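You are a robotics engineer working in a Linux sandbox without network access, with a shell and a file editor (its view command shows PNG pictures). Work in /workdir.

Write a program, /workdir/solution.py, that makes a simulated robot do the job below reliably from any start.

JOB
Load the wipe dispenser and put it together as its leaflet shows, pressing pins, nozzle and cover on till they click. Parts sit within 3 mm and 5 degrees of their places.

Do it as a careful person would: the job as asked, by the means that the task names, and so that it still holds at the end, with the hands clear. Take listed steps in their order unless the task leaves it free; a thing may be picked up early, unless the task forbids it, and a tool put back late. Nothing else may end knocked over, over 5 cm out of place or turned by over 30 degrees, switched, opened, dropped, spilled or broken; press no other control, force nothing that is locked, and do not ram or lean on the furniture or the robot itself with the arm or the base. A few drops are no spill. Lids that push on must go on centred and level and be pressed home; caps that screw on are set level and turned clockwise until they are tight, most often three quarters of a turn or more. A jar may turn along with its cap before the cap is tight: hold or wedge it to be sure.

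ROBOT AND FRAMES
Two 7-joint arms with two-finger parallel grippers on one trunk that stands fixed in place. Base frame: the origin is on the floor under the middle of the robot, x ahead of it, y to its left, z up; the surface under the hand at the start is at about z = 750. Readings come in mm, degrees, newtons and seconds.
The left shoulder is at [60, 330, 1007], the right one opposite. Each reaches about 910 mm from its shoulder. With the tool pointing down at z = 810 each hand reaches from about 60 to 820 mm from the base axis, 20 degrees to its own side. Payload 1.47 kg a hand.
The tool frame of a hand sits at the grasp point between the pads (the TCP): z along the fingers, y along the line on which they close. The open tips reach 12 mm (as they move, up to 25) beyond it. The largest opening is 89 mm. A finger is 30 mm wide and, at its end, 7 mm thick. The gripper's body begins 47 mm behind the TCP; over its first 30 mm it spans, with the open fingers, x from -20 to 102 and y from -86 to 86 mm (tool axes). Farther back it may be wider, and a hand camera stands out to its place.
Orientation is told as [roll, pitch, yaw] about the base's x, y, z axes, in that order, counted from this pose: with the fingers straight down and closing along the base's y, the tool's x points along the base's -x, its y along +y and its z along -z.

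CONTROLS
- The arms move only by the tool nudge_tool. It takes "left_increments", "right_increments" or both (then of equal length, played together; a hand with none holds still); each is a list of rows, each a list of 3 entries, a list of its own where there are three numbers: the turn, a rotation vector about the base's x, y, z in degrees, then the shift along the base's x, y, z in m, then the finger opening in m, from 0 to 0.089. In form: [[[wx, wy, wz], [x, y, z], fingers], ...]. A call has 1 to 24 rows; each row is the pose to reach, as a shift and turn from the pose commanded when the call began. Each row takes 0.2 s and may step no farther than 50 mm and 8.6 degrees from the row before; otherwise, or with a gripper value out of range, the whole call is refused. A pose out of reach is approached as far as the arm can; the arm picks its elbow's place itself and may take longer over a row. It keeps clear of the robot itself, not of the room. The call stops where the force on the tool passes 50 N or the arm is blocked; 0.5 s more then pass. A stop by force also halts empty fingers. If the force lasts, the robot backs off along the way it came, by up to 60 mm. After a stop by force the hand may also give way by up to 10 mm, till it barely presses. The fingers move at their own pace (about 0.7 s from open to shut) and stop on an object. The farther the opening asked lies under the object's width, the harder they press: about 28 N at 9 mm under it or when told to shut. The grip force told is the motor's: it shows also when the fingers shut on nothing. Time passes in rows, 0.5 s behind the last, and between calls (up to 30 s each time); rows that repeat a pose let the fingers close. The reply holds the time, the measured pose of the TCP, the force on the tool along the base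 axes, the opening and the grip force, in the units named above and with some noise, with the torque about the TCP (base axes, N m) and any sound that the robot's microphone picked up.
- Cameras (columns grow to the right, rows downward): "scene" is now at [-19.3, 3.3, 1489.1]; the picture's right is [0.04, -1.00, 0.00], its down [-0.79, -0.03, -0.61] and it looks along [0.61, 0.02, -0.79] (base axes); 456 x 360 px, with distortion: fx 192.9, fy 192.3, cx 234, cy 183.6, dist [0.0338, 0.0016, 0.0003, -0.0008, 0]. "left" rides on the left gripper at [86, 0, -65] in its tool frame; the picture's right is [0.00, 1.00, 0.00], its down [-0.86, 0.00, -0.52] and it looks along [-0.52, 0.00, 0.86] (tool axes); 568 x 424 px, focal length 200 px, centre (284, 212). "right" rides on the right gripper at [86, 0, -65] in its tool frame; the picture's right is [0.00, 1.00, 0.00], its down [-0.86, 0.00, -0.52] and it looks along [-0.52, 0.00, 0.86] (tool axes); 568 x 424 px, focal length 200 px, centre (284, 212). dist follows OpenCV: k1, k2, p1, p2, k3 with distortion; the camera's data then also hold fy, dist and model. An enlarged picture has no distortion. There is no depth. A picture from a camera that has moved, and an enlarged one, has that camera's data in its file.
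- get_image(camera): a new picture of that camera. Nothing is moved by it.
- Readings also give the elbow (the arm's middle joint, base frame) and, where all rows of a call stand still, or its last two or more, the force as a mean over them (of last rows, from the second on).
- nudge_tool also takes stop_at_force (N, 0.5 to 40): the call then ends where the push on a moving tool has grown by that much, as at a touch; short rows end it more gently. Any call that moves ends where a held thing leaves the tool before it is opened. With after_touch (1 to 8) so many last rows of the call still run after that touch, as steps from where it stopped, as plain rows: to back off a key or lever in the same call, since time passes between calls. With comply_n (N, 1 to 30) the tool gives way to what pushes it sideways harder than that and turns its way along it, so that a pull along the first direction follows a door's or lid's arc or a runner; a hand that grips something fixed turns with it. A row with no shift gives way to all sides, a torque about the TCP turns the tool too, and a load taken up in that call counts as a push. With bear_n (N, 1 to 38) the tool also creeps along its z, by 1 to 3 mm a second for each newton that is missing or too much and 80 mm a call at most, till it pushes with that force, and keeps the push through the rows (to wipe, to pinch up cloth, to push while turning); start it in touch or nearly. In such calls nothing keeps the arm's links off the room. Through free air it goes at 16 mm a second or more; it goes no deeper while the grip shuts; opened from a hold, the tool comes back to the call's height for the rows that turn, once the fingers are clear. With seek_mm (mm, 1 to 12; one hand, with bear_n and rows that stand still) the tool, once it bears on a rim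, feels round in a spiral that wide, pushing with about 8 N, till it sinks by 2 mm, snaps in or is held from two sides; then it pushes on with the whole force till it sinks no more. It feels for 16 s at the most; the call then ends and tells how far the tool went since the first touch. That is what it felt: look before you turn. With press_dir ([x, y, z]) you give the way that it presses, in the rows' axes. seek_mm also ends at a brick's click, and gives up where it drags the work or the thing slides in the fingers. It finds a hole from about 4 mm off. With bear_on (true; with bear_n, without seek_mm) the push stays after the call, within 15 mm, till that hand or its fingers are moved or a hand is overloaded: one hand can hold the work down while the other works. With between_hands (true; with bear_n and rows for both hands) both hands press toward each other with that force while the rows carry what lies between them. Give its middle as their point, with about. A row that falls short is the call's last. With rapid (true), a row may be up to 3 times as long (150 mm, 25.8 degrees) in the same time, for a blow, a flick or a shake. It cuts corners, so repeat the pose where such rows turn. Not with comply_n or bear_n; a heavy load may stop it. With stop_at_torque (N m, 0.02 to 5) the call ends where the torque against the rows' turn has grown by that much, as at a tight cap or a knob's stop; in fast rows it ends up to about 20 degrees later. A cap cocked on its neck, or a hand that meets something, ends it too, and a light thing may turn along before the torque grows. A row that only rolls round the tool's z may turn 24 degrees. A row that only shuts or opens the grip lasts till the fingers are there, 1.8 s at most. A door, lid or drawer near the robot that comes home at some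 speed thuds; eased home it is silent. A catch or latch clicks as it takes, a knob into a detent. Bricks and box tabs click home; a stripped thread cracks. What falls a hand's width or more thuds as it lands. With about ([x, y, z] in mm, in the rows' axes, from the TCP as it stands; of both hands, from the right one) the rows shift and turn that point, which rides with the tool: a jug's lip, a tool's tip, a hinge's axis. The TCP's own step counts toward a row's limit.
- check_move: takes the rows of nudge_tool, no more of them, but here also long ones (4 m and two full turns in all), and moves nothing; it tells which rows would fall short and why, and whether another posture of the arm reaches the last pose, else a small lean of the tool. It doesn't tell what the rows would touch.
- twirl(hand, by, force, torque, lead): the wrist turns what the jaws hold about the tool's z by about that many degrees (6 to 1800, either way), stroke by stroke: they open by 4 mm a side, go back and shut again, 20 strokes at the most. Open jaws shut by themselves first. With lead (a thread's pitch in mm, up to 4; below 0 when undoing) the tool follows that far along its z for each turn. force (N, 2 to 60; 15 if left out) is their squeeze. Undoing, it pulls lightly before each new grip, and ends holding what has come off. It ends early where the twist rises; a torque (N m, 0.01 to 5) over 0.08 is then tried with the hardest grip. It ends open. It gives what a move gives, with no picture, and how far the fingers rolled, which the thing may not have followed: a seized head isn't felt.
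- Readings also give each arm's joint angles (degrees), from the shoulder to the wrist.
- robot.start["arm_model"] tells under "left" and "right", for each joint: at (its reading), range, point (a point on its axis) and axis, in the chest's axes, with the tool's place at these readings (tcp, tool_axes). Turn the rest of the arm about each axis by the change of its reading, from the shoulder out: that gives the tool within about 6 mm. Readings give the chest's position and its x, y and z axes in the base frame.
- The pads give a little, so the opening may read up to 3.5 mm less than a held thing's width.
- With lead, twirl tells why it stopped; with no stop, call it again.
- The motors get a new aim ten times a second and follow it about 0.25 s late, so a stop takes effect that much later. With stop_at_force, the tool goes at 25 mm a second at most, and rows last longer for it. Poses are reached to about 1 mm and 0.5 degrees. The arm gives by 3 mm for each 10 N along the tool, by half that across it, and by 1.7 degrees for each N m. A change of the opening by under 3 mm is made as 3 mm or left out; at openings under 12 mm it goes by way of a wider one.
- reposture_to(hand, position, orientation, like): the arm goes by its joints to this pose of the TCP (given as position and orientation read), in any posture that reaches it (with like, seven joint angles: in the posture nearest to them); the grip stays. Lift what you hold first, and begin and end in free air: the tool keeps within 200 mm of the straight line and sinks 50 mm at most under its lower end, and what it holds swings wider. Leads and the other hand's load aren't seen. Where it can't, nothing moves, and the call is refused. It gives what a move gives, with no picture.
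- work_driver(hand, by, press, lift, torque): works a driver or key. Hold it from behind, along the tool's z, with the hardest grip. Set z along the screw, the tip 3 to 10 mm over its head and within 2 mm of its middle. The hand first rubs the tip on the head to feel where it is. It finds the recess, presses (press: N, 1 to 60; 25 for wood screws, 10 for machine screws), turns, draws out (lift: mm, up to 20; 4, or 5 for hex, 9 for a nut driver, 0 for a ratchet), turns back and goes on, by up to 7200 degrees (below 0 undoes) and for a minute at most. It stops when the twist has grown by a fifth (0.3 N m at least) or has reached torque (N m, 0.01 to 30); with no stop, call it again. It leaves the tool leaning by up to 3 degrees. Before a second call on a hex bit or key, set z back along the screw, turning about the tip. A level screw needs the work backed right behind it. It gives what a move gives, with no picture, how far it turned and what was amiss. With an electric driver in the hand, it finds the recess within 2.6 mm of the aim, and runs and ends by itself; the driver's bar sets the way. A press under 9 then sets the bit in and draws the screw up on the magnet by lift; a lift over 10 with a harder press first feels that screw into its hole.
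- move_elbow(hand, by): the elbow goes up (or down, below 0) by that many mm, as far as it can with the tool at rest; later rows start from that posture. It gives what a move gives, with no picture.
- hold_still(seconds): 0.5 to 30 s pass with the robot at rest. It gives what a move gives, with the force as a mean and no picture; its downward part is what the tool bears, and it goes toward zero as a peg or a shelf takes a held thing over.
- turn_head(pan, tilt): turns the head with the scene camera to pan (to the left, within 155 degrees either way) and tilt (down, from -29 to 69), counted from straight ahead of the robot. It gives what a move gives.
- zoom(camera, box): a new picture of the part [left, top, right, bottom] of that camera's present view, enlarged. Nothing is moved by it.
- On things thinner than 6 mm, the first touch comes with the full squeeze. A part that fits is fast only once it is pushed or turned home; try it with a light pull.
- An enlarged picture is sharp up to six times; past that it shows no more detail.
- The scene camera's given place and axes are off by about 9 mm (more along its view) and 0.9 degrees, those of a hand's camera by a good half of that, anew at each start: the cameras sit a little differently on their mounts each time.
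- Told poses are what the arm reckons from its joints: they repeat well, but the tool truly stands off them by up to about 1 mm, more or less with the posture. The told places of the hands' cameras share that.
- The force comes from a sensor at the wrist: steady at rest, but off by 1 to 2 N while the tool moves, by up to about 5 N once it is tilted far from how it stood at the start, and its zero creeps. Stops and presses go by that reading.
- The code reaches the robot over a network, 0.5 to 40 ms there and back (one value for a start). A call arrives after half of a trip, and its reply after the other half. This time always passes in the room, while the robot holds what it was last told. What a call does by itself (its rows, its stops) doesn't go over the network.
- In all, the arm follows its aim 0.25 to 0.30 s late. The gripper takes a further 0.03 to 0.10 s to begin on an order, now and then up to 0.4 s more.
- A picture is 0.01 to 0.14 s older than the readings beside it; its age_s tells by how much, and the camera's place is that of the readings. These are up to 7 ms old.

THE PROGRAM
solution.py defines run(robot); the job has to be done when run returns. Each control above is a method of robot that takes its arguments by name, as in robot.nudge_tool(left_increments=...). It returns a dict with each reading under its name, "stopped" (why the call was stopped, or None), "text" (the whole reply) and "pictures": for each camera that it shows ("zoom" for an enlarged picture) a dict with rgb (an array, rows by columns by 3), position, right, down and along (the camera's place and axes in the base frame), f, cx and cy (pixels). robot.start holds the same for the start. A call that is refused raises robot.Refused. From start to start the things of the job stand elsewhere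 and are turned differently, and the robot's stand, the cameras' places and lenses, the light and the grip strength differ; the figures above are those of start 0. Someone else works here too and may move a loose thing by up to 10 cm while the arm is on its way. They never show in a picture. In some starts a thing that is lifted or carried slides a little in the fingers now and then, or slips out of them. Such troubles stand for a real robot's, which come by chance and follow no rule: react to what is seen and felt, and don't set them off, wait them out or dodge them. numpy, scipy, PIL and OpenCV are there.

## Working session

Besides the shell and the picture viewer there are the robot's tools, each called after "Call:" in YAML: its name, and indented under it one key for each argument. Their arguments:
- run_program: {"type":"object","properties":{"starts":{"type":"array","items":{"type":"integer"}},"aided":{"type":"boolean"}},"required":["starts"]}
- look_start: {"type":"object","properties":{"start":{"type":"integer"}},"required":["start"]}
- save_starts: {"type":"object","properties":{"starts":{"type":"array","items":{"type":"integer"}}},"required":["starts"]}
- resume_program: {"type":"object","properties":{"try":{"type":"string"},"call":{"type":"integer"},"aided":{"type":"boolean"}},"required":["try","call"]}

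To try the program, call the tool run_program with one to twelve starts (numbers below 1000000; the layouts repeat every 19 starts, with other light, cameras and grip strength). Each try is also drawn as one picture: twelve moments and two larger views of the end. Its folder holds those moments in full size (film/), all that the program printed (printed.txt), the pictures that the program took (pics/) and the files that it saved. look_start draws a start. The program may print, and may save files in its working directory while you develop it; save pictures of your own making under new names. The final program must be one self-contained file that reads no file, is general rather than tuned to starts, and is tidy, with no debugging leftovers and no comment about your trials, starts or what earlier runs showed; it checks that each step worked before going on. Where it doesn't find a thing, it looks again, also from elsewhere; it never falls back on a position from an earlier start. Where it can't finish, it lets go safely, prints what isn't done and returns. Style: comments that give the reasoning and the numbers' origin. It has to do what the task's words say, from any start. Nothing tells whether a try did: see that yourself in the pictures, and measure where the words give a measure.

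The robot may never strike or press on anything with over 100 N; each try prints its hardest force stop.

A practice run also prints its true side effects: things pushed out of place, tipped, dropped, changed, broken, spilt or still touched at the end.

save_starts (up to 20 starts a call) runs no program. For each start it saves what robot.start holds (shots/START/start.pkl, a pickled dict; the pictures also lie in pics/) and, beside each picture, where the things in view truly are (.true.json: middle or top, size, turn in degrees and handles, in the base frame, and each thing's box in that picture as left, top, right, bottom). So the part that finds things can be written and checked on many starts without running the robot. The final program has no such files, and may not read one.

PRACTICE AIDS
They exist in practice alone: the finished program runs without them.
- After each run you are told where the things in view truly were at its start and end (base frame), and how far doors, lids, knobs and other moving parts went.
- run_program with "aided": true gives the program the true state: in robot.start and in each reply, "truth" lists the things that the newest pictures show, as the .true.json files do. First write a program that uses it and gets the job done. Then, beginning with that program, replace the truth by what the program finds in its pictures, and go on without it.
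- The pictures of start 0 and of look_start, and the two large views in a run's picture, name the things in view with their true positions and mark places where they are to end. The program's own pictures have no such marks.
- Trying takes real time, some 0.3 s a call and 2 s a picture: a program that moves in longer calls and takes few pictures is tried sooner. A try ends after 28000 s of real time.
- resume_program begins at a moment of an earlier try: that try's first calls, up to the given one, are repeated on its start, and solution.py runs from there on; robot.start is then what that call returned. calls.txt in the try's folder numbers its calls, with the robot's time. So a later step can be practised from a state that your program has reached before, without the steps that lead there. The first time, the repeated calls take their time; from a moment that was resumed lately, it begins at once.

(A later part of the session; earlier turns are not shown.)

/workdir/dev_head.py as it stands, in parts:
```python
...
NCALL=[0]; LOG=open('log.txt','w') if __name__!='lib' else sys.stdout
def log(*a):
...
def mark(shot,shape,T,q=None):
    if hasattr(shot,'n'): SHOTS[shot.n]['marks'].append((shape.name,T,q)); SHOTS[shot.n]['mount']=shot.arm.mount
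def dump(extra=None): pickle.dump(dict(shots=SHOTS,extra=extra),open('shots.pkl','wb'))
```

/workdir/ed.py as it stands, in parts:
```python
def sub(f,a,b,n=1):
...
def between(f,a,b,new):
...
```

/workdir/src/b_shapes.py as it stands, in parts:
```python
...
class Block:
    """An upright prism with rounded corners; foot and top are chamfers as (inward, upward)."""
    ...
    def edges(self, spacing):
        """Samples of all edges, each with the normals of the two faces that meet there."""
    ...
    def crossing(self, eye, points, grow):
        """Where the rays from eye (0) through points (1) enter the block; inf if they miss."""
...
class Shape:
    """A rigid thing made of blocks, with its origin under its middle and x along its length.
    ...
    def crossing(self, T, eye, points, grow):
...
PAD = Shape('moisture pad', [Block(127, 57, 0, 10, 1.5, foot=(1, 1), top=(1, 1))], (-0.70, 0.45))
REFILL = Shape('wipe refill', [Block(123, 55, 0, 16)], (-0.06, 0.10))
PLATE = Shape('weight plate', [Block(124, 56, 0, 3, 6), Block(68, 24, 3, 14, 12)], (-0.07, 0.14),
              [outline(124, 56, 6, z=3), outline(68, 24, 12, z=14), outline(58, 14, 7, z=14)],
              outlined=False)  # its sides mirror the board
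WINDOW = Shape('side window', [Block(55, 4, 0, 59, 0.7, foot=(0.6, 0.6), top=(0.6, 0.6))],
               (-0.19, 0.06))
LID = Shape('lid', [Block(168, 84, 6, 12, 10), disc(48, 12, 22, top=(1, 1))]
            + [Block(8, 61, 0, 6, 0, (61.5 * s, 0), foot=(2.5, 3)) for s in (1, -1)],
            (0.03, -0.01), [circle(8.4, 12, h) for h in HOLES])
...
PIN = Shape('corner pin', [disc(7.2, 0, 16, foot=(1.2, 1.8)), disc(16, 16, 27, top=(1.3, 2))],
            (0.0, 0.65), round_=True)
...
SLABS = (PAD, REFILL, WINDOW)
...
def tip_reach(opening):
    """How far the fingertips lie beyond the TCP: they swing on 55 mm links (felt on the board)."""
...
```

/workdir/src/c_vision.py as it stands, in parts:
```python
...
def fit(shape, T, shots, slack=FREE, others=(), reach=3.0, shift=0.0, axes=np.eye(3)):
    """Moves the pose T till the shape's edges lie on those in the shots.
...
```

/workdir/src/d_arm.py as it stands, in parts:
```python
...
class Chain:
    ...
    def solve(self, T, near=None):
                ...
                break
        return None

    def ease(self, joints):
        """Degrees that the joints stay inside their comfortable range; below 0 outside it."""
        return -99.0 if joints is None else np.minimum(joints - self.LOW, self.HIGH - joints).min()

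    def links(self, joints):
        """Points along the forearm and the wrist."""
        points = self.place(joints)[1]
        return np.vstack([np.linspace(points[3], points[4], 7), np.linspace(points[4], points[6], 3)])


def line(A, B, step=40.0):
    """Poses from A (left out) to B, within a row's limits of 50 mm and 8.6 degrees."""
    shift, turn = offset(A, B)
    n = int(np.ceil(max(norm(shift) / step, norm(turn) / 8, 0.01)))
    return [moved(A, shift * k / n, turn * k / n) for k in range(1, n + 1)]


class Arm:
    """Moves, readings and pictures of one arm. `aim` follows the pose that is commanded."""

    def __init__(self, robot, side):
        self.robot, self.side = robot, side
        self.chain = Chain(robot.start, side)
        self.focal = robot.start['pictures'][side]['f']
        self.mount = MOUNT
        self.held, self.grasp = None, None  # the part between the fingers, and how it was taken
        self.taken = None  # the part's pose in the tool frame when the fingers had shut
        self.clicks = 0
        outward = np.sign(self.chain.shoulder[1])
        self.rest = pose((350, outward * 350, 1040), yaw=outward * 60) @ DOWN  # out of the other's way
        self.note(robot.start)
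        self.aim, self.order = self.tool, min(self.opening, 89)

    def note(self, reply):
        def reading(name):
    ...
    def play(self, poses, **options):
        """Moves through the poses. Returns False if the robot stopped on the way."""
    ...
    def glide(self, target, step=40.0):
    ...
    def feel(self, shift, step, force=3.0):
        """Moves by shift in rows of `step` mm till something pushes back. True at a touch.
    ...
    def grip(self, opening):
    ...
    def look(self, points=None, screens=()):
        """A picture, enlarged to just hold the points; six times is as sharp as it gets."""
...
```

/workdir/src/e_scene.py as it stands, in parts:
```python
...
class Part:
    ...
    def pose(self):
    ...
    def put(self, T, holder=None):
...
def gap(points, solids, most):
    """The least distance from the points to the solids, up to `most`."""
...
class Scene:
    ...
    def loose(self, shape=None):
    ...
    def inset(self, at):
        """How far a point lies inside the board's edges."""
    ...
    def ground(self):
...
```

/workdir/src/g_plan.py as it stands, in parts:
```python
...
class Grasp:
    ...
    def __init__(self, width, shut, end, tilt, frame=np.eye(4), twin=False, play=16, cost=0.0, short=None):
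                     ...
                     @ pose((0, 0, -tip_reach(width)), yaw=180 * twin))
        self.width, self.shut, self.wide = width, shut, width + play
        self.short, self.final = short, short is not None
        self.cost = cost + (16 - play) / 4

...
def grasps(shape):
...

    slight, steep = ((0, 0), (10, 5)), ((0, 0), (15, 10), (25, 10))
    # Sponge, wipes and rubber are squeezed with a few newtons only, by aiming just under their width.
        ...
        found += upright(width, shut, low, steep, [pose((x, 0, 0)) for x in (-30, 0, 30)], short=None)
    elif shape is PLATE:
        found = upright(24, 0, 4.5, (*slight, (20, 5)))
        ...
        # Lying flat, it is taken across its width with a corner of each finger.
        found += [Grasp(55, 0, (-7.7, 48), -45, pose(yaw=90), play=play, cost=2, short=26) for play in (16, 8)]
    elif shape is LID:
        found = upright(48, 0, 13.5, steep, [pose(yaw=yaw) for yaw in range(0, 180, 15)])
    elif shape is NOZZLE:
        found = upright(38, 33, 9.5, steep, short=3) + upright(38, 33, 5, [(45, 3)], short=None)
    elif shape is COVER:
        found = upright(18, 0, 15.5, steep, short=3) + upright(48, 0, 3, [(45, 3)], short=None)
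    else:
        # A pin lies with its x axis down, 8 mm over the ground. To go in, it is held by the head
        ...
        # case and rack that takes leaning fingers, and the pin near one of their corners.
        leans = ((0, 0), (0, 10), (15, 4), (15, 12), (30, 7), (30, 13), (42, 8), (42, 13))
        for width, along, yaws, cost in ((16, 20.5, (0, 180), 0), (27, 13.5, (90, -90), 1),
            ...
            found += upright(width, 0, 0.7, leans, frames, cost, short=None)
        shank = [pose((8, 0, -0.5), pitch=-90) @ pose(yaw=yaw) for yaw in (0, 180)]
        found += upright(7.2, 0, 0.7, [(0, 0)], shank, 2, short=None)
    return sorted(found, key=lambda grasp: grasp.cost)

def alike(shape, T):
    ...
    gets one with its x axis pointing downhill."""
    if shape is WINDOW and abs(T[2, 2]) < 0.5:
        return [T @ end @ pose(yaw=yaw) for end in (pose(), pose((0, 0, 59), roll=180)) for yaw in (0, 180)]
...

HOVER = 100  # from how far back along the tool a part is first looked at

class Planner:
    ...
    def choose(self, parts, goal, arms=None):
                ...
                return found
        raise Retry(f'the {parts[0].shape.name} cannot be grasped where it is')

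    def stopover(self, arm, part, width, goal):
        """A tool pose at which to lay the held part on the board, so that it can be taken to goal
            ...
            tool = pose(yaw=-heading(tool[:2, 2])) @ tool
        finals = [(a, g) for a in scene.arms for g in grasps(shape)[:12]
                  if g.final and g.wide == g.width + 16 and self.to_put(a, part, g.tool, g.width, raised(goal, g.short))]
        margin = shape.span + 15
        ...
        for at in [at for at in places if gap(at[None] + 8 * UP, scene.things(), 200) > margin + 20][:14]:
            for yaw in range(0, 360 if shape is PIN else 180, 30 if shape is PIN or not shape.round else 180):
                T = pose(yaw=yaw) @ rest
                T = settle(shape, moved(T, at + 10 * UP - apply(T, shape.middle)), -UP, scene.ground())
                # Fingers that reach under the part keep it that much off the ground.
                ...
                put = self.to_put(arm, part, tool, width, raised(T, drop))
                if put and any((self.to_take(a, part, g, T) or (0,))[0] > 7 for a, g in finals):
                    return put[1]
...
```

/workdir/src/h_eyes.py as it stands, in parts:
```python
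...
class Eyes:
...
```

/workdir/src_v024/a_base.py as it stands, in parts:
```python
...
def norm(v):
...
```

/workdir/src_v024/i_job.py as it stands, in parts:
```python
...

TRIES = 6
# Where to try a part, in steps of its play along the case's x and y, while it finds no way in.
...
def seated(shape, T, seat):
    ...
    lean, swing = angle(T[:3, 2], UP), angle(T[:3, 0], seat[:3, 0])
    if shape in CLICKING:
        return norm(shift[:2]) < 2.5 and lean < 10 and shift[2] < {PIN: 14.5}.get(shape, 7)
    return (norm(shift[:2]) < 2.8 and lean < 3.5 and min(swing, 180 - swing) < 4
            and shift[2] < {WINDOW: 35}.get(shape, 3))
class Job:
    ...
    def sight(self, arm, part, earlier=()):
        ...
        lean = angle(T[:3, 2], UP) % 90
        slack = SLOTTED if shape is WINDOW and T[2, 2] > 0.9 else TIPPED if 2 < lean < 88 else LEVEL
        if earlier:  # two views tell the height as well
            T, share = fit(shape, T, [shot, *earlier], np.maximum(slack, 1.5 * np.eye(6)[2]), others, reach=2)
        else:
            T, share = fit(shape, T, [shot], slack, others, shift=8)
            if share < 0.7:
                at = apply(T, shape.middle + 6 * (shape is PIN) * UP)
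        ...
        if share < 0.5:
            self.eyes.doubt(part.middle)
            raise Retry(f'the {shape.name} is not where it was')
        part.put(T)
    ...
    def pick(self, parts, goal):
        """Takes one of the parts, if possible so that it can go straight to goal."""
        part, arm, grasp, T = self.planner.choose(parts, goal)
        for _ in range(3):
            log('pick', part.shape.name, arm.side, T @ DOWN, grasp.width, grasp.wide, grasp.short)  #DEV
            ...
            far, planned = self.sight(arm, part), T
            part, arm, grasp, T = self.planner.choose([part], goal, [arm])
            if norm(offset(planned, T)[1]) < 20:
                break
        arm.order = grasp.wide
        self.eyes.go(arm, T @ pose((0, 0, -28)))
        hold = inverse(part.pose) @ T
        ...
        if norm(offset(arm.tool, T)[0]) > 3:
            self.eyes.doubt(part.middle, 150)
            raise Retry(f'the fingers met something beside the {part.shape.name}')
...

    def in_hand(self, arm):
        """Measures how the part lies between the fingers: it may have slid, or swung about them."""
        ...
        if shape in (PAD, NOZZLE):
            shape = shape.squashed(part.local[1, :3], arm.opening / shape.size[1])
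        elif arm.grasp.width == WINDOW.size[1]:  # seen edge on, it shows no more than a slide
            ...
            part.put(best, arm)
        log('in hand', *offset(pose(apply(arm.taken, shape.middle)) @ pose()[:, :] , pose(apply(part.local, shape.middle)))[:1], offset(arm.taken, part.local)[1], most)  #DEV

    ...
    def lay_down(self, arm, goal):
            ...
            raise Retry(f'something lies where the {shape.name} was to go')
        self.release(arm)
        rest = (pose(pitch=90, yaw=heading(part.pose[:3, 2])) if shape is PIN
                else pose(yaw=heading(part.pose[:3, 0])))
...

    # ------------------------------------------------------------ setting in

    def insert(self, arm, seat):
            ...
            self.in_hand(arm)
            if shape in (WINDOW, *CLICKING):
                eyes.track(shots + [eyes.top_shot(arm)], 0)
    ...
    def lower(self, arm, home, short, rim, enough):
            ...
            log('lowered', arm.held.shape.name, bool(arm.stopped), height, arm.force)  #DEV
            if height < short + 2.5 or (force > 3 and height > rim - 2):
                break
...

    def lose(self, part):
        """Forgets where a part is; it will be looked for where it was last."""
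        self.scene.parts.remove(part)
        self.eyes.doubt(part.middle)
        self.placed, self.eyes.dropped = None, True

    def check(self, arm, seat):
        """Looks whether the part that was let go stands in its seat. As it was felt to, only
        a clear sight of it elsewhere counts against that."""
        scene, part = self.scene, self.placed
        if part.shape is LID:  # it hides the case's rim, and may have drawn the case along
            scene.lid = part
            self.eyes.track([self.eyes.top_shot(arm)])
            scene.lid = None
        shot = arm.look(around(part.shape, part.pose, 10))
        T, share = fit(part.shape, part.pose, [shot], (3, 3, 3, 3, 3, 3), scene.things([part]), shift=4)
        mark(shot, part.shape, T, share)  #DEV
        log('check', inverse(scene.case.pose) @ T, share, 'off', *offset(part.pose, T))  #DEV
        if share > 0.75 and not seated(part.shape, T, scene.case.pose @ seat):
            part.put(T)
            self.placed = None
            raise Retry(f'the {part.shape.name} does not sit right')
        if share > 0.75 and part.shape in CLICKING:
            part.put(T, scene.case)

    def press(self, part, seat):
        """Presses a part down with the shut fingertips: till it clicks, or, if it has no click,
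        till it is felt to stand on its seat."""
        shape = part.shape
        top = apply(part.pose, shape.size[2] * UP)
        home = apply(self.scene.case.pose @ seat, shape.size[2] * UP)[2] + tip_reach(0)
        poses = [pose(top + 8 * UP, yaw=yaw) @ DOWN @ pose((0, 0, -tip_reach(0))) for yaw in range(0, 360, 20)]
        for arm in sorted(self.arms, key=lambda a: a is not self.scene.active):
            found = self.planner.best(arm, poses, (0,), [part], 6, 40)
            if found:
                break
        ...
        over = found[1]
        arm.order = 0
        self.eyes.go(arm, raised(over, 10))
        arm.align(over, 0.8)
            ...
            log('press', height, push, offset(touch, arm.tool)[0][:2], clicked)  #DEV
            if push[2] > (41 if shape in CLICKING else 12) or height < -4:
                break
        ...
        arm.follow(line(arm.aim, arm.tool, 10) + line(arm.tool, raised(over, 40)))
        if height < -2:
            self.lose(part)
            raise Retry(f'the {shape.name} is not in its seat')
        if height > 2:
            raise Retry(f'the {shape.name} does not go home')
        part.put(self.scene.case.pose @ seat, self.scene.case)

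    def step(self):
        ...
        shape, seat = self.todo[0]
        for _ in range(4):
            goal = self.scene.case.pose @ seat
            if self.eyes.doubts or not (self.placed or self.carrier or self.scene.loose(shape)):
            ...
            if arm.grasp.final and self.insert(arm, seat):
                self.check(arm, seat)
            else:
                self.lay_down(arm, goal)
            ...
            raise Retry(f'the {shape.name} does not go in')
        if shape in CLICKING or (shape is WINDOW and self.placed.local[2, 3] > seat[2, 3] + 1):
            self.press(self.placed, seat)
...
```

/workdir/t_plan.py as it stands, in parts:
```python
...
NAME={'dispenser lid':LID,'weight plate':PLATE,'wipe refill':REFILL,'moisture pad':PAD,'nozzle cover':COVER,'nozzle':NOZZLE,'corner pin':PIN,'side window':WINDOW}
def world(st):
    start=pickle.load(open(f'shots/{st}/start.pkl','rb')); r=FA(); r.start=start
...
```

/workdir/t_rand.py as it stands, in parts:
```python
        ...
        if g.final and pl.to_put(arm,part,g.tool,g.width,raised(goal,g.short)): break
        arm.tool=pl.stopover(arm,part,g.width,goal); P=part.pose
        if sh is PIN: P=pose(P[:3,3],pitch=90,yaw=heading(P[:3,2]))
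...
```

```bash
cd /workdir && python3 - <<'EOF'
from ed import *
sub('g_plan.py','''        self.width, self.shut, self.wide = width, shut, width + play
''','''        self.frame, self.width, self.shut, self.wide = frame, width, shut, width + play
''')
between('g_plan.py',"    slight, steep = ","    elif shape is PLATE:",'''    def edges(places, axis):
        """Frames whose z points out of a slab's edge and whose y lies along its thickness."""
        return [pose(at) @ axis @ pose(yaw=yaw) for at in places for yaw in (0, 180)]

    slight, steep = ((0, 0), (10, 5)), ((0, 0), (15, 10), (25, 10))
    # Sponge, wipes and rubber are squeezed with a few newtons only, by aiming just under their width.
    if shape is PAD or shape is REFILL:
        (length, width, height), give, low = shape.size, *((6, 2.5) if shape is PAD else (2.5, 4))
        found = upright(width, width - give, low, slight)
        # One that has fallen may be free only near an end, or stand on an edge.
        found += upright(width, width - give, low, (*steep, (42, 10)),
                         [pose((x, 0, 0)) for x in range(-60, 61, 15)], short=None)
        frames = (edges([(x, width / 2 - 16, height / 2) for x in (-45, 0, 45)], pose(roll=-90))
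                  + edges([(length / 2 - 18, 0, height / 2)], pose(pitch=90) @ pose(yaw=90)))
        found += upright(height, height - give, 0, steep, frames, 4, short=None)
''')
sub('g_plan.py','''short=26) for play in (16, 8)]
''','''short=26) for play in (16, 8)]
        # To lay it down anew, also from above either way, or by a side edge.
        for width, yaw in ((55, 90), (59, 0)):
            frames = [pose((0, -2, 29.5), roll=-90) @ pose(yaw=yaw + a) @ pose((x, 0, 0))
                      for a in (0, 180) for x in (0, -14, 14)]
            found += upright(width, 0, 0.4, slight, frames, short=None)
        found += upright(4, 0, 0, steep, edges([(15, 0, 29.5)], pose(pitch=90)), 3, short=None)
''')
sub('g_plan.py',"leans = ((0, 0), (0, 10), (15, 4),","leans = ((0, 0), (0, 10), (0, 13), (15, 4),")
between('g_plan.py',"        shank = [","    return sorted(found","""        shank = [pose((8, 0, along), pitch=-90) @ pose(yaw=yaw) for yaw in (0, 180) for along in (-0.5, -7)]
        found += upright(7.2, 0, 0.7, [(0, 0), (20, 0)], shank, 2, short=None)
""")
sub('g_plan.py',"    if shape is WINDOW and abs(T[2, 2]) < 0.5:","    if shape is WINDOW and T[2, 2] < 0.9:")
sub('g_plan.py',"""        raise Retry(f'the {parts[0].shape.name} cannot be grasped where it is')
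""","""        return None

    def to_touch(self, part, point, shift=(0, 0, 0), arms=None):
        \"\"\"The arm and the tool pose that put the shut fingertips on a point, free to move on by shift.\"\"\"
        scene = self.scene
        poses = [pose(point, yaw=yaw) @ DOWN @ pose((0, 0, -tip_reach(0))) for yaw in range(0, 360, 20)]
        for arm in sorted(scene.arms, key=lambda a: a is not scene.active):
            free = [T for T in poses if not np.any(shift) or all(
                self.best(arm, [moved(T, k * shift)], (0,), [part], 1, 60) for k in (1, 0.5))]
            if found := self.best(arm, free, (0,), [part], 6, 60):
                return arm, found[1]
        return None

    def to_drag(self, part):
        \"\"\"How to draw a part into the open by its top: (arm, tool pose, shift), or None.\"\"\"
        scene, shape = self.scene, part.shape
        others = scene.things([part])

        def space(shift):
            return gap(apply(moved(part.pose, shift), shape.skin), others, 60)

        def worth(shift):
            return space(shift) + min(scene.inset(part.middle + shift), 50) - norm(shift) / 8

        shifts = [pose(yaw=yaw)[:3, 0] * way for yaw in range(0, 360, 30) for way in (35, 70, 110)]
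        shifts = [shift for shift in shifts if scene.inset(part.middle + shift) > 20 and all(
            space(k * shift) > min(space(0 * UP), 3) - 1.5 for k in np.linspace(0.1, 1, 10))]
        for shift in sorted(shifts, key=worth, reverse=True)[:6]:
            # The lid's middle is open.
            for along in ((0, 40, -40) if shape.span > 60 else (0,))[shape is LID:]:
                point = apply(part.pose, shape.middle + (along, 0, 0))
                point[2] += 100 * (1 - shape.crossing(part.pose, point + 100 * UP, point[None], 0.1)[0])
                if touch := self.to_touch(part, point, shift):
                    return (*touch, shift)
        return None
""")
between('g_plan.py',"    def stopover(self","        finals = ",'''    def stopover(self, arm, part, grasp, goal):
        """A tool pose at which to lay the held part on the board, so that it can be taken to goal
        from there; failing that, any free one."""
        scene, shape, tool, width = self.scene, part.shape, inverse(part.local), grasp.width
        rest = resting(shape, grasp)
        if shape is PIN:  # spun so that the fingers stand level on either side
            tool = pose(yaw=-heading(tool[:2, 2])) @ tool
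''')
sub('g_plan.py',"""        finals = [(a, g) for a in scene.arms for g in grasps(shape)[:12]
                  if g.final and g.wide == g.width + 16 and self.to_put(a, part, g.tool, g.width, raised(goal, g.short))]""","""        finals = [g for g in grasps(shape) if g.final and g.wide == g.width + 16][:6]
        finals = [(a, g) for a in scene.arms for g in finals
                  if self.to_put(a, part, g.tool, g.width, raised(goal, g.short))]""")
sub('g_plan.py',"""            for yaw in range(0, 360 if shape is PIN else 180, 30 if shape is PIN or not shape.round else 180):
                T = pose(yaw=yaw) @ rest
                T = settle(shape, moved(T, at + 10 * UP - apply(T, shape.middle)), -UP, scene.ground())""","""            for yaw in range(0, 360, 360 if shape.round and shape is not PIN else 30):
                T = pose(yaw=yaw) @ rest
                T = settle(shape, moved(T, at + 50 * UP - apply(T, shape.middle)), -UP, scene.ground())""")
sub('g_plan.py',"                if put and any((self.to_take(a, part, g, T) or (0,))[0] > 7 for a, g in finals):","""                if put and (topples(shape, grasp)
                            or any((self.to_take(a, part, g, T) or (0,))[0] > 7 for a, g in finals)):""")
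sub('g_plan.py',"HOVER = 100",'''def topples(shape, grasp):
    """A slab that is held by its faces can't be laid flat, only stood aslant and let topple."""
    return shape in SLABS and grasp.width == shape.size.min()


def resting(shape, grasp):
    """How a part is turned when it is laid down."""
    if topples(shape, grasp):
        return pose(roll=25) @ inverse(grasp.frame)
    return {PIN: pose(pitch=90), WINDOW: pose(roll=90)}.get(shape, pose())


HOVER = 100''')
# ---- job
sub('i_job.py','TRIES = 6','TRIES = 8')
sub('i_job.py',"""    if shape in CLICKING:
        return norm(shift[:2]) < 2.5 and lean < 10 and shift[2] < {PIN: 14.5}.get(shape, 7)
""","""    if shape in STANDING:
        return norm(shift[:2]) < 2.5 and lean < 10 and shift[2] < STANDING[shape] + 3
""")
sub('i_job.py',"""        slack = SLOTTED if shape is WINDOW and T[2, 2] > 0.9 else TIPPED if 2 < lean < 88 else LEVEL
        if earlier:  # two views tell the height as well
            T, share = fit(shape, T, [shot, *earlier], np.maximum(slack, 1.5 * np.eye(6)[2]), others, reach=2)
        else:
            T, share = fit(shape, T, [shot], slack, others, shift=8)
""","""        slack, axes = (TIPPED if 2 < lean < 88 else LEVEL), np.eye(3)
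        if shape is WINDOW and T[2, 2] > 0.98:
            slack, axes = SLOTTED, levelled(T, 0)[:3, :3]
        if earlier:  # two views tell the height as well
            slack = np.maximum(slack, (0, 0, 1.5, 0, 0, 0))
            T, share = fit(shape, T, [shot, *earlier], slack, others, 2, axes=axes)
        else:
            T, share = fit(shape, T, [shot], slack, others, shift=8, axes=axes)
""")
sub('i_job.py',"self.eyes.doubt(part.middle)\n            raise Retry(f'the {shape.name} is not where","self.eyes.doubt(part)\n            raise Retry(f'the {shape.name} is not where")
sub('i_job.py','''        part, arm, grasp, T = self.planner.choose(parts, goal)
        for _ in range(3):''','''        plan = self.planner.choose(parts, goal)
        for _ in range(3):
            if plan is None:
                self.drag(parts)
                raise Retry(f'the {parts[0].shape.name} lies where the fingers do not fit')
            part, arm, grasp, T = plan''')
sub('i_job.py','''            part, arm, grasp, T = self.planner.choose([part], goal, [arm])
            if norm(offset(planned, T)[1]) < 20:
                break
        arm.order = grasp.wide
''','''            plan = self.planner.choose([part], goal, [arm])
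            if plan and norm(offset(planned, plan[3])[1]) < 20:
                part, arm, grasp, T = plan
                break
            plan = plan or self.planner.choose(parts, goal)
        else:
            raise Retry(f'no grasp on the {part.shape.name} holds good at a close look')
        arm.order = grasp.wide
''')
sub('i_job.py',"self.eyes.doubt(part.middle, 150)","self.eyes.doubt(part, 150)")
sub('i_job.py',"self.eyes.doubt(part.middle)\n            raise Retry(f'the fingers missed","self.eyes.doubt(part)\n            raise Retry(f'the fingers missed")
sub('i_job.py','''    def in_hand(self, arm):''','''    def drag(self, parts):
        """Draws one of the parts into the open: at 4 N the rubber fingertips hold it better
        than the board does. In any case the parts are then looked for anew."""
        plan = next(((part, *way) for part in parts if (way := self.planner.to_drag(part))), None)
        if plan:
            part, arm, T, shift = plan
            log('drag', part.shape.name, part.pose, shift)  #DEV
            arm.order = 0
            self.eyes.go(arm, raised(T, 60))
            self.sight(arm, part)
            arm.glide(raised(T, 25))
            if arm.feel(-30 * UP, 1.5, 2):
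                arm.play([arm.aim] * 2 + line(arm.aim, moved(arm.aim, shift), 6), bear_n=4)
                arm.aim = arm.tool
                part.put(moved(part.pose, shift))
            arm.glide(raised(arm.aim, 70), 15)
        for part in parts:
            self.eyes.doubt(part)
        self.planner.failed = []

    def in_hand(self, arm):''')
sub('i_job.py',"arm.opening / shape.size[1])","arm.opening / arm.grasp.width)")
between('i_job.py',"        log('in hand'","    # ------------------------------------------------------------ setting in",'''        log('in hand', apply(part.local, shape.middle) - apply(arm.taken, shape.middle), offset(arm.taken, part.local)[1], most)  #DEV

    def release(self, arm, play=8):
        part, arm.held = arm.held, None
        part.put(part.pose)
        arm.grip(max(arm.grasp.width + play, 14))
        arm.glide(raised(arm.aim, 70), 15)

    def lay_down(self, arm, goal):
        """Lays the held part on a free place of the board, ready to be taken to goal."""
        part, shape = arm.held, arm.held.shape
        self.in_hand(arm)
        T = self.planner.stopover(arm, part, arm.grasp, goal)
        self.eyes.go(arm, raised(T, 30))
        if arm.feel(-30 * UP, 3) and arm.tool[2, 3] - T[2, 3] > 6:
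            for other in self.scene.loose():
                if norm(other.middle - part.middle) < 200:
                    self.eyes.doubt(other)
            raise Retry(f'something lies where the {shape.name} was to go')
        if topples(shape, arm.grasp):
            self.release(arm, 60)
            self.eyes.doubt(part)
            return
        self.release(arm)
        # It comes to rest on the side that is lowest.
        down = part.pose[:3, 1 if shape is WINDOW else 2]
        level = down * (1, 1, 0) if shape is PIN else np.sign(down[2]) * UP
        T = moved(part.pose, turn=np.cross(down, level) / max(norm(np.cross(down, level)), 1e-9) * angle(down, level))
        part.put(settle(shape, T, -UP, self.scene.ground()))
        log('staged', part.pose)  #DEV

''')
sub('i_job.py',"if shape in (WINDOW, *CLICKING):","if shape in (WINDOW, *STANDING):")
sub('i_job.py',"""                self.release(arm)
                stands = shape in CLICKING or""","""                self.release(arm, 20 if shape is PIN else 8)  # a pin may sway
                stands = shape in STANDING or""")
sub('i_job.py',"            if height < short + 2.5 or (force","            if height < short + (0.7 if arm.grasp.short == 10 else 2.5) or (force")
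between('i_job.py',"    def lose(self","        arm.order = 0\n        self.eyes.go(arm, raised(over",'''    def lose(self, part):
        """Forgets where a part is; it will be looked for where it was last."""
        self.eyes.doubt(part)
        self.placed = None

    def check(self, arm, seat):
        """Looks whether the part that was let go stands in its seat: from where the hand is,
        and, if that leaves a doubt, from other sides."""
        scene, part = self.scene, self.placed
        for yaw in (None, 25, 115, 205):
            if yaw is not None:
                if not self.eyes.view(arm, part.middle, 200, (yaw, yaw + 30), (-14, 38, 12)):
                    continue
            if part.shape is LID:  # it hides the case's rim, and may have drawn the case along
                scene.lid = part
                self.eyes.track([self.eyes.top_shot(arm)])
                scene.lid = None
            shot = arm.look(around(part.shape, part.pose, 10))
            T, share = fit(part.shape, part.pose, [shot], (2, 2, 1.5, 3, 3, 3), scene.things([part]), shift=4)
            mark(shot, part.shape, T, share)  #DEV
            log('check', inverse(scene.case.pose) @ T, share, 'off', *offset(part.pose, T))  #DEV
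            if share > 0.65 and seated(part.shape, T, scene.case.pose @ seat):
                return T
        self.lose(part)
        raise Retry(f'the {part.shape.name} does not sit right')

    def press(self, part, seat):
        """Presses a part down with the shut fingertips: till it clicks, or, if it has no click,
        till it is felt to stand on its seat."""
        shape = part.shape
        home = apply(self.scene.case.pose @ seat, shape.size[2] * UP)[2] + tip_reach(0)
        if not (found := self.planner.to_touch(part, apply(part.pose, (shape.size[2] + 8) * UP))):
            raise Retry(f'the {shape.name} cannot be reached')
        arm, over = found
''')
sub('i_job.py',"if push[2] > (41 if shape in CLICKING else 12)","if push[2] > (41 if shape in STANDING else 12)")
sub('i_job.py',"""        if height < -2:
            self.lose(part)
            raise Retry(f'the {shape.name} is not in its seat')
        if height > 2:
            raise Retry(f'the {shape.name} does not go home')
        part.put(self.scene.case.pose @ seat, self.scene.case)
""","""        part.put(self.scene.case.pose @ raised(seat, height * (height > 2)), self.scene.case)
        if height < -2.5:
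            self.lose(part)
            raise Retry(f'the {shape.name} is not in its seat')
        self.check(arm, seat)
        if height > 2:
            raise Retry(f'the {shape.name} does not go home')
""")
sub('i_job.py',"""                self.check(arm, seat)
            else:""","""                seen = self.check(arm, seat)
                if shape in STANDING:  # it may lean in its hole, and is pressed where it stands
                    self.placed.put(seen, self.scene.case)
            else:""")
sub('i_job.py',"if shape in CLICKING or (shape is WINDOW and self.placed","if shape in STANDING or (shape is WINDOW and self.placed")
sub('i_job.py',"        for _ in range(4):\n            goal = self.scene.case.pose @ seat","        for _ in range(5):\n            goal = self.scene.case.pose @ seat")
sub('g_plan.py',"def to_touch(self, part, point, shift=(0, 0, 0), arms=None):","def to_touch(self, part, point, shift=(0, 0, 0)):")
sub('b_shapes.py',"REFILL = Shape('wipe refill', [Block(123, 55, 0, 16)]","REFILL = Shape('wipe refill', [Block(123, 55, 0, 16)]")
EOF
cat >> dev_head.py <<'EOF'
def hunted(scene,shape,shots,point,T,share):
    HUNTS.append(dict(shape=shape.name,shots=[s.n for s in shots],point=point,T=T,share=share,board=scene.board,parts=[(p.shape.name,p.pose,p.holder is not None) for p in scene.parts],call=NCALL[0]))
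    if T is not None:
        for s in shots: mark(s,shape,T,share)
HUNTS=[]
EOF
sed -i "s/pickle.dump(dict(shots=SHOTS,extra=extra)/pickle.dump(dict(shots=SHOTS,hunts=HUNTS,extra=extra)/" dev_head.py
sed -i 's/pl.stopover(arm,part,g.width,goal)/pl.stopover(arm,part,g,goal)/; s/part,arm,g,T=pl.choose(\(.*\),goal)$/part,arm,g,T=pl.choose(\1,goal) or fail()/' t_plan.py t_rand.py
sed -i 's/^def world(st):/def fail(): raise Retry("nograsp")\ndef world(st):/' t_plan.py
grep -h " gripped 5[56]" runs/024_*/log.txt | awk '{print $3,$4}' | tr '\n' ';'
export OMP_NUM_THREADS=1; python3 build.py lib; (python3 t_plan.py 0 1 2 3 4 5 6 7 8 > /tmp/a.txt 2>&1 &) ; python3 t_plan.py 9 10 11 12 13 14 15 16 17 18 2>&1 | cut -c1-170; sleep 5; cut -c1-170 /tmp/a.txt
```

```text
56.0 11.1;56.0 10.9;55.9 8.8;55.9 8.9;55.9 8.3;55.9 7.9;56.7 11.1;56.0 8.1;56.0 7.5;55.9 7.6;55.9 7.9;55.9 10.2;55.9 11.0;56.2 7.1;55.9 7.8;56.1 10.9;56.1 10.7;56.1 10.6;55.9 8.4;55.9 8.2;55.2 28.0;55.9 7.7;55.9 8.1;2019 lines
9 15s pad:l2(9) ref:l(8) ref:l(6) pla:l2(9) win:l2(10) win:l2(10) lid:r(9) pin:r0(7) pin:r0(7) pin:r(6)>l0(9) pin:l2(9)>l0(9) noz:l4(7) cov:r3(7)
10 11s pad:l(9) ref:l(8) ref:l(8) pla:l(9) win:l(9) win:l(9) lid:r(9) pin:r0(6) pin:r0(7) pin:l0(2) pin:r(8)>r0(7) noz:l3(7) cov:r(6)
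11 10s pad:l(10) ref:l(8) ref:l(8) pla:l(9) win:l(10) win:l(10) lid:r(10) pin:r0(9) pin:r0(5) pin:r(8)>l0(10) pin:l1(9)>l(8) noz:r(10) cov:r4(8)
12 8s pad:l(10) ref:l(8) ref:r2(10) pla:r(9) win:l(10) win:l(10) lid:r(10) pin:r(7) pin:r(8)>r0(10) pin:l(10)>l(9) pin:r(8)>r(7) noz:l(10) cov:r(8)
13 7s pad:l(10) ref:l(9) ref:l(9) pla:l(10) win:l2(10) win:l(10) lid:r(10) pin:l1(7) pin:r(9)>r(7) pin:r(8)>r1(7) pin:r(8)>l(10) noz:l(10) cov:r(9)
14 13s pad:l(9) ref:l(8) ref:l(8) pla:r(8) win:l(9) win:l(9) lid:r(9) pin:r(7) pin:r0(7) pin:r1(10)>r(6) pin:l3(8)>l0(9)[5s] noz:r(7) cov:r(8)
15 13s pad:l(10) ref:r(10) ref:l(8) pla:l(9) win:l(9) win:l(9) lid:r(9) pin:r(6) pin:r(8)>l0(10) pin:r(9)>r(8) pin:l2(8)>r(7) noz:r(8) cov:r(8)
16 17s pad:l2(9) ref:l(8) ref:l2(7) pla:r(8) win:l(9) win:l2(10) lid:r(9) pin:l0(6) pin:l(8)>l0(7)[5s] pin:l(8)>l(7) pin:r1(8)>r(7) noz:l(9) cov:r(7)
17 14s pad:l(10) ref:r(9) ref:l(8) pla:l(9) win:l(9) win:l(9) lid:r(10) pin:r(9)>r0(9) pin:r(9)>r0(8) pin:r(9)>r(7) pin:r1(6)>r(6) noz:r(8) cov:r(8)
18 7s pad:l(10) ref:r(10) ref:l(8) pla:l(9) win:l(10) win:l(10) lid:r(10) pin:r(7) pin:l1(8) pin:r(8)>r1(7) pin:r2(10)>l(10) noz:r(9) cov:r(8)
0 9s pad:l2(8) ref:l(9) ref:l(8) pla:r(9) win:l(10) win:l(10) lid:r(10) pin:r(7) pin:r(7) pin:l(10)>l0(8) pin:l6(10)>r(9) noz:l(9) cov:r(8)
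1 8s pad:l(10) ref:r(9) ref:l(8) pla:l(10) win:l(10) win:l(10) lid:r(10) pin:r(7) pin:l(8) pin:r(8)>l0(10) pin:r5(9)>r(8) noz:r(8) cov:r(8)
2 16s pad:l(9) ref:l(8) ref:l(7) pla:r(8) win:l(9) win:l(9) lid:r(9) pin:r1(10)>r(7) pin:r(8)>r0(8) pin:r(8)>l0(10) pin:r2(7)>r(7) noz:l3(7) cov:r(7)
3 7s pad:l(9) ref:l(7) ref:r(9) pla:l(9) win:l(9) win:l(9) lid:r(9) pin:r(6) pin:r(7) pin:l0(6) pin:r2(7) noz:r(7) cov:r(8)
4 13s pad:l(9) ref:r(10) ref:r(9) pla:l(9) win:l(9) win:l(9) lid:r(9) pin:r0(7) pin:r0(6) pin:r(8)>r(7) pin:l6(5)>r(8)[6s] noz:r(7) cov:r(7)
5 8s pad:l(10) ref:l(9) ref:l(8) pla:l(9) win:l(10) win:l(10) lid:r3(9) pin:l(9) pin:r0(8) pin:l0(3) pin:r4(6)>r(8) noz:l(10) cov:r3(10)
6 11s pad:l(10) ref:l(9) ref:r(10) pla:l(9) win:l(10) win:l(10) lid:r(10) pin:r(7) pin:r(8)>r(7) pin:r1(8)>r(6) pin:r2(10)>r(9) noz:r(8) cov:r(8)
7 12s pad:l(9) ref:r(10) ref:l(7) pla:r(9) win:l(9) win:l(9) lid:r(9) pin:r(6) pin:r(7) pin:r(7)>l(8) pin:r(7)>r(6) noz:r(8) cov:r(8)
8 23s pad:l(9) ref:l(8) ref:l(7) pla:l(7) win:l(9) win:l(9) lid:r(9) pin:r(8)>r0(7) pin:r1(8)>l(9)[5s] pin:r1(8)>r(7)[5s] pin:r4(9)>r(7)[6s] noz:l(9) cov:r(8)
```

```bash
cd /workdir && ls && wc -l src/*.py && cat build.py && cat x_run.py && cat dev_head.py
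```

```text
build.py
cal0.py
cal1.py
cal_l0.npy
cal_r0.npy
col.py
dev_head.py
ed.py
kin0.py
lg.sh
lib.py
lib0.py
mont.py
pics
pk.py
res.sh
runs
shots
solution.py
src
src_v024
start0
t1.py
t_col.py
t_dbg.py
t_det.py
t_plan.py
t_rand.py
t_spot.py
tr.sh
v.py
vw.py
x_run.py
x_survey.py
x_t.py
    84 src/a_base.py
   247 src/b_shapes.py
   230 src/c_vision.py
   185 src/d_arm.py
   163 src/e_scene.py
   191 src/f_find.py
   246 src/g_plan.py
   243 src/h_eyes.py
   392 src/i_job.py
  1981 total
import sys,glob
mode=sys.argv[1] if len(sys.argv)>1 else 'dev'
src='\n\n'.join(open(f).read().strip('\n')+'\n' for f in sorted(glob.glob('src/*.py')))
if mode=='final':
    out=''.join(l for l in src.splitlines(True) if '#DEV' not in l)
else:
    out=src+'\n\n'+open('dev_head.py').read()
    for f in sys.argv[2:]: out+='\n\n'+open(f).read()
open('solution.py' if mode!='lib' else 'lib.py','w').write(out)
print(len(out.splitlines()),'lines')
def save(job,k):
    sc=job.scene
    st=dict(arms=[dict(mount=a.mount,aim=a.aim,order=a.order) for a in job.arms],board=sc.board,
        parts=[(p.shape.name,p.local,p.holder is not None) for p in sc.parts],active=sc.active and sc.active.side,k=k,ncall=NCALL[0],start={x:v for x,v in START[0].items() if x!='truth'} if k<=0 else None)
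    pickle.dump(st,open('state%02d.pkl'%k,'wb'))
    log('STATE',k)
START=[None]
def restore(robot,path,k):
    st=pickle.load(open(f'{path}/state{k:02d}.pkl','rb')); first=pickle.load(open(f'{path}/state00.pkl','rb'))['start']
    class R: start=first
    job=Job(R); now=robot.hold_still(seconds=0.5); START[0]=first; sc=job.scene
    SH={v.name:v for v in globals().values() if isinstance(v,Shape)}
    for a,d in zip(job.arms,st['arms']): a.robot=robot; a.note(now); a.__dict__.update(d)
    sc.board=st['board']
    for n,T,inside in st['parts']:
        p=Part(SH[n],T); sc.parts.append(p)
        if n=='case': sc.case=p
        if inside: p.holder=sc.case
        if inside and n=='lid': sc.lid=p
    sc.active={a.side:a for a in job.arms}.get(st['active']); NCALL[0]=st['ncall']+1
    job.todo=job.todo[max(k,0):]
    return job
RESUME=None; LAST=13
def hook(job,k): pass
def run(robot):
    job=None
    try:
        if RESUME: job=restore(robot,*RESUME)
        else:
            START[0]=robot.start; job=Job(robot)
            job.persist(job.eyes.prepare); save(job,-1)
        if not RESUME or RESUME[1]<0: job.persist(job.secure)
        while 13-len(job.todo)<LAST:
            save(job,13-len(job.todo)); hook(job,13-len(job.todo)); job.persist(job.step)
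        save(job,LAST)
        job.scene.travel(job.scene.active,job.scene.active.rest)
        print('DONE')
    except Exception as e: traceback.print_exc(file=LOG); print('FAILED at',job and 13-len(job.todo),repr(e)[:100])
    log('real',time.time()-T0); dump()
import pickle, time, sys, traceback
SHOTS=[]; TRUTH={}; T0=time.time(); VERBOSE=True
import warnings; warnings.simplefilter('ignore')
def fmt(T): return '[%s | %s]'%(' '.join('%.1f'%v for v in T[:3,3]),' '.join('%.1f'%v for v in Rotation.from_matrix(T[:3,:3]).as_euler('xyz',degrees=True)))
NCALL=[0]; LOG=open('log.txt','w') if __name__!='lib' else sys.stdout
def log(*a):
    print('%4d'%NCALL[0],*[fmt(x) if isinstance(x,np.ndarray) and x.shape==(4,4) else (np.round(x,2) if isinstance(x,(float,np.ndarray)) else x) for x in a],flush=True,file=LOG)
def trace(arm,n,opt):
    NCALL[0]+=1
    if VERBOSE or arm.stopped:
        extra=[l for l in arm.text.split('\n') if 'sound' in l.lower() or 'heard' in l.lower() or 'click' in l.lower()]
        log('     .',arm.side[0],n,opt or '',arm.tool@DOWN,'F',arm.force,'w',arm.opening,arm.squeeze,'q',arm.joints.round().astype(int).tolist(),(arm.stopped or '')[:110],*extra)
def keep(shot,reply):
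    NCALL[0]+=1
    p=reply['pictures']['zoom']
    shot.n=len(SHOTS)
    SHOTS.append(dict(jpg=cv2.imencode('.png',p['rgb'])[1],f=p['f'],cx=p['cx'],cy=p['cy'],side=shot.arm.side,tool=shot.tool,opening=shot.arm.opening,mount=shot.arm.mount,truth=reply.get('truth'),call=NCALL[0],marks=[],screens=[(s.name,T) for s,T in shot.screens]))
    if reply.get('truth'): TRUTH['last']=reply['truth']
def mark(shot,shape,T,q=None):
    if hasattr(shot,'n'): SHOTS[shot.n]['marks'].append((shape.name,T,q)); SHOTS[shot.n]['mount']=shot.arm.mount
def dump(extra=None): pickle.dump(dict(shots=SHOTS,hunts=HUNTS,extra=extra),open('shots.pkl','wb'))
def hunted(scene,shape,shots,point,T,share):
    HUNTS.append(dict(shape=shape.name,shots=[s.n for s in shots],point=point,T=T,share=share,board=scene.board,parts=[(p.shape.name,p.pose,p.holder is not None) for p in scene.parts],call=NCALL[0]))
    if T is not None:
        for s in shots: mark(s,shape,T,share)
HUNTS=[]
```

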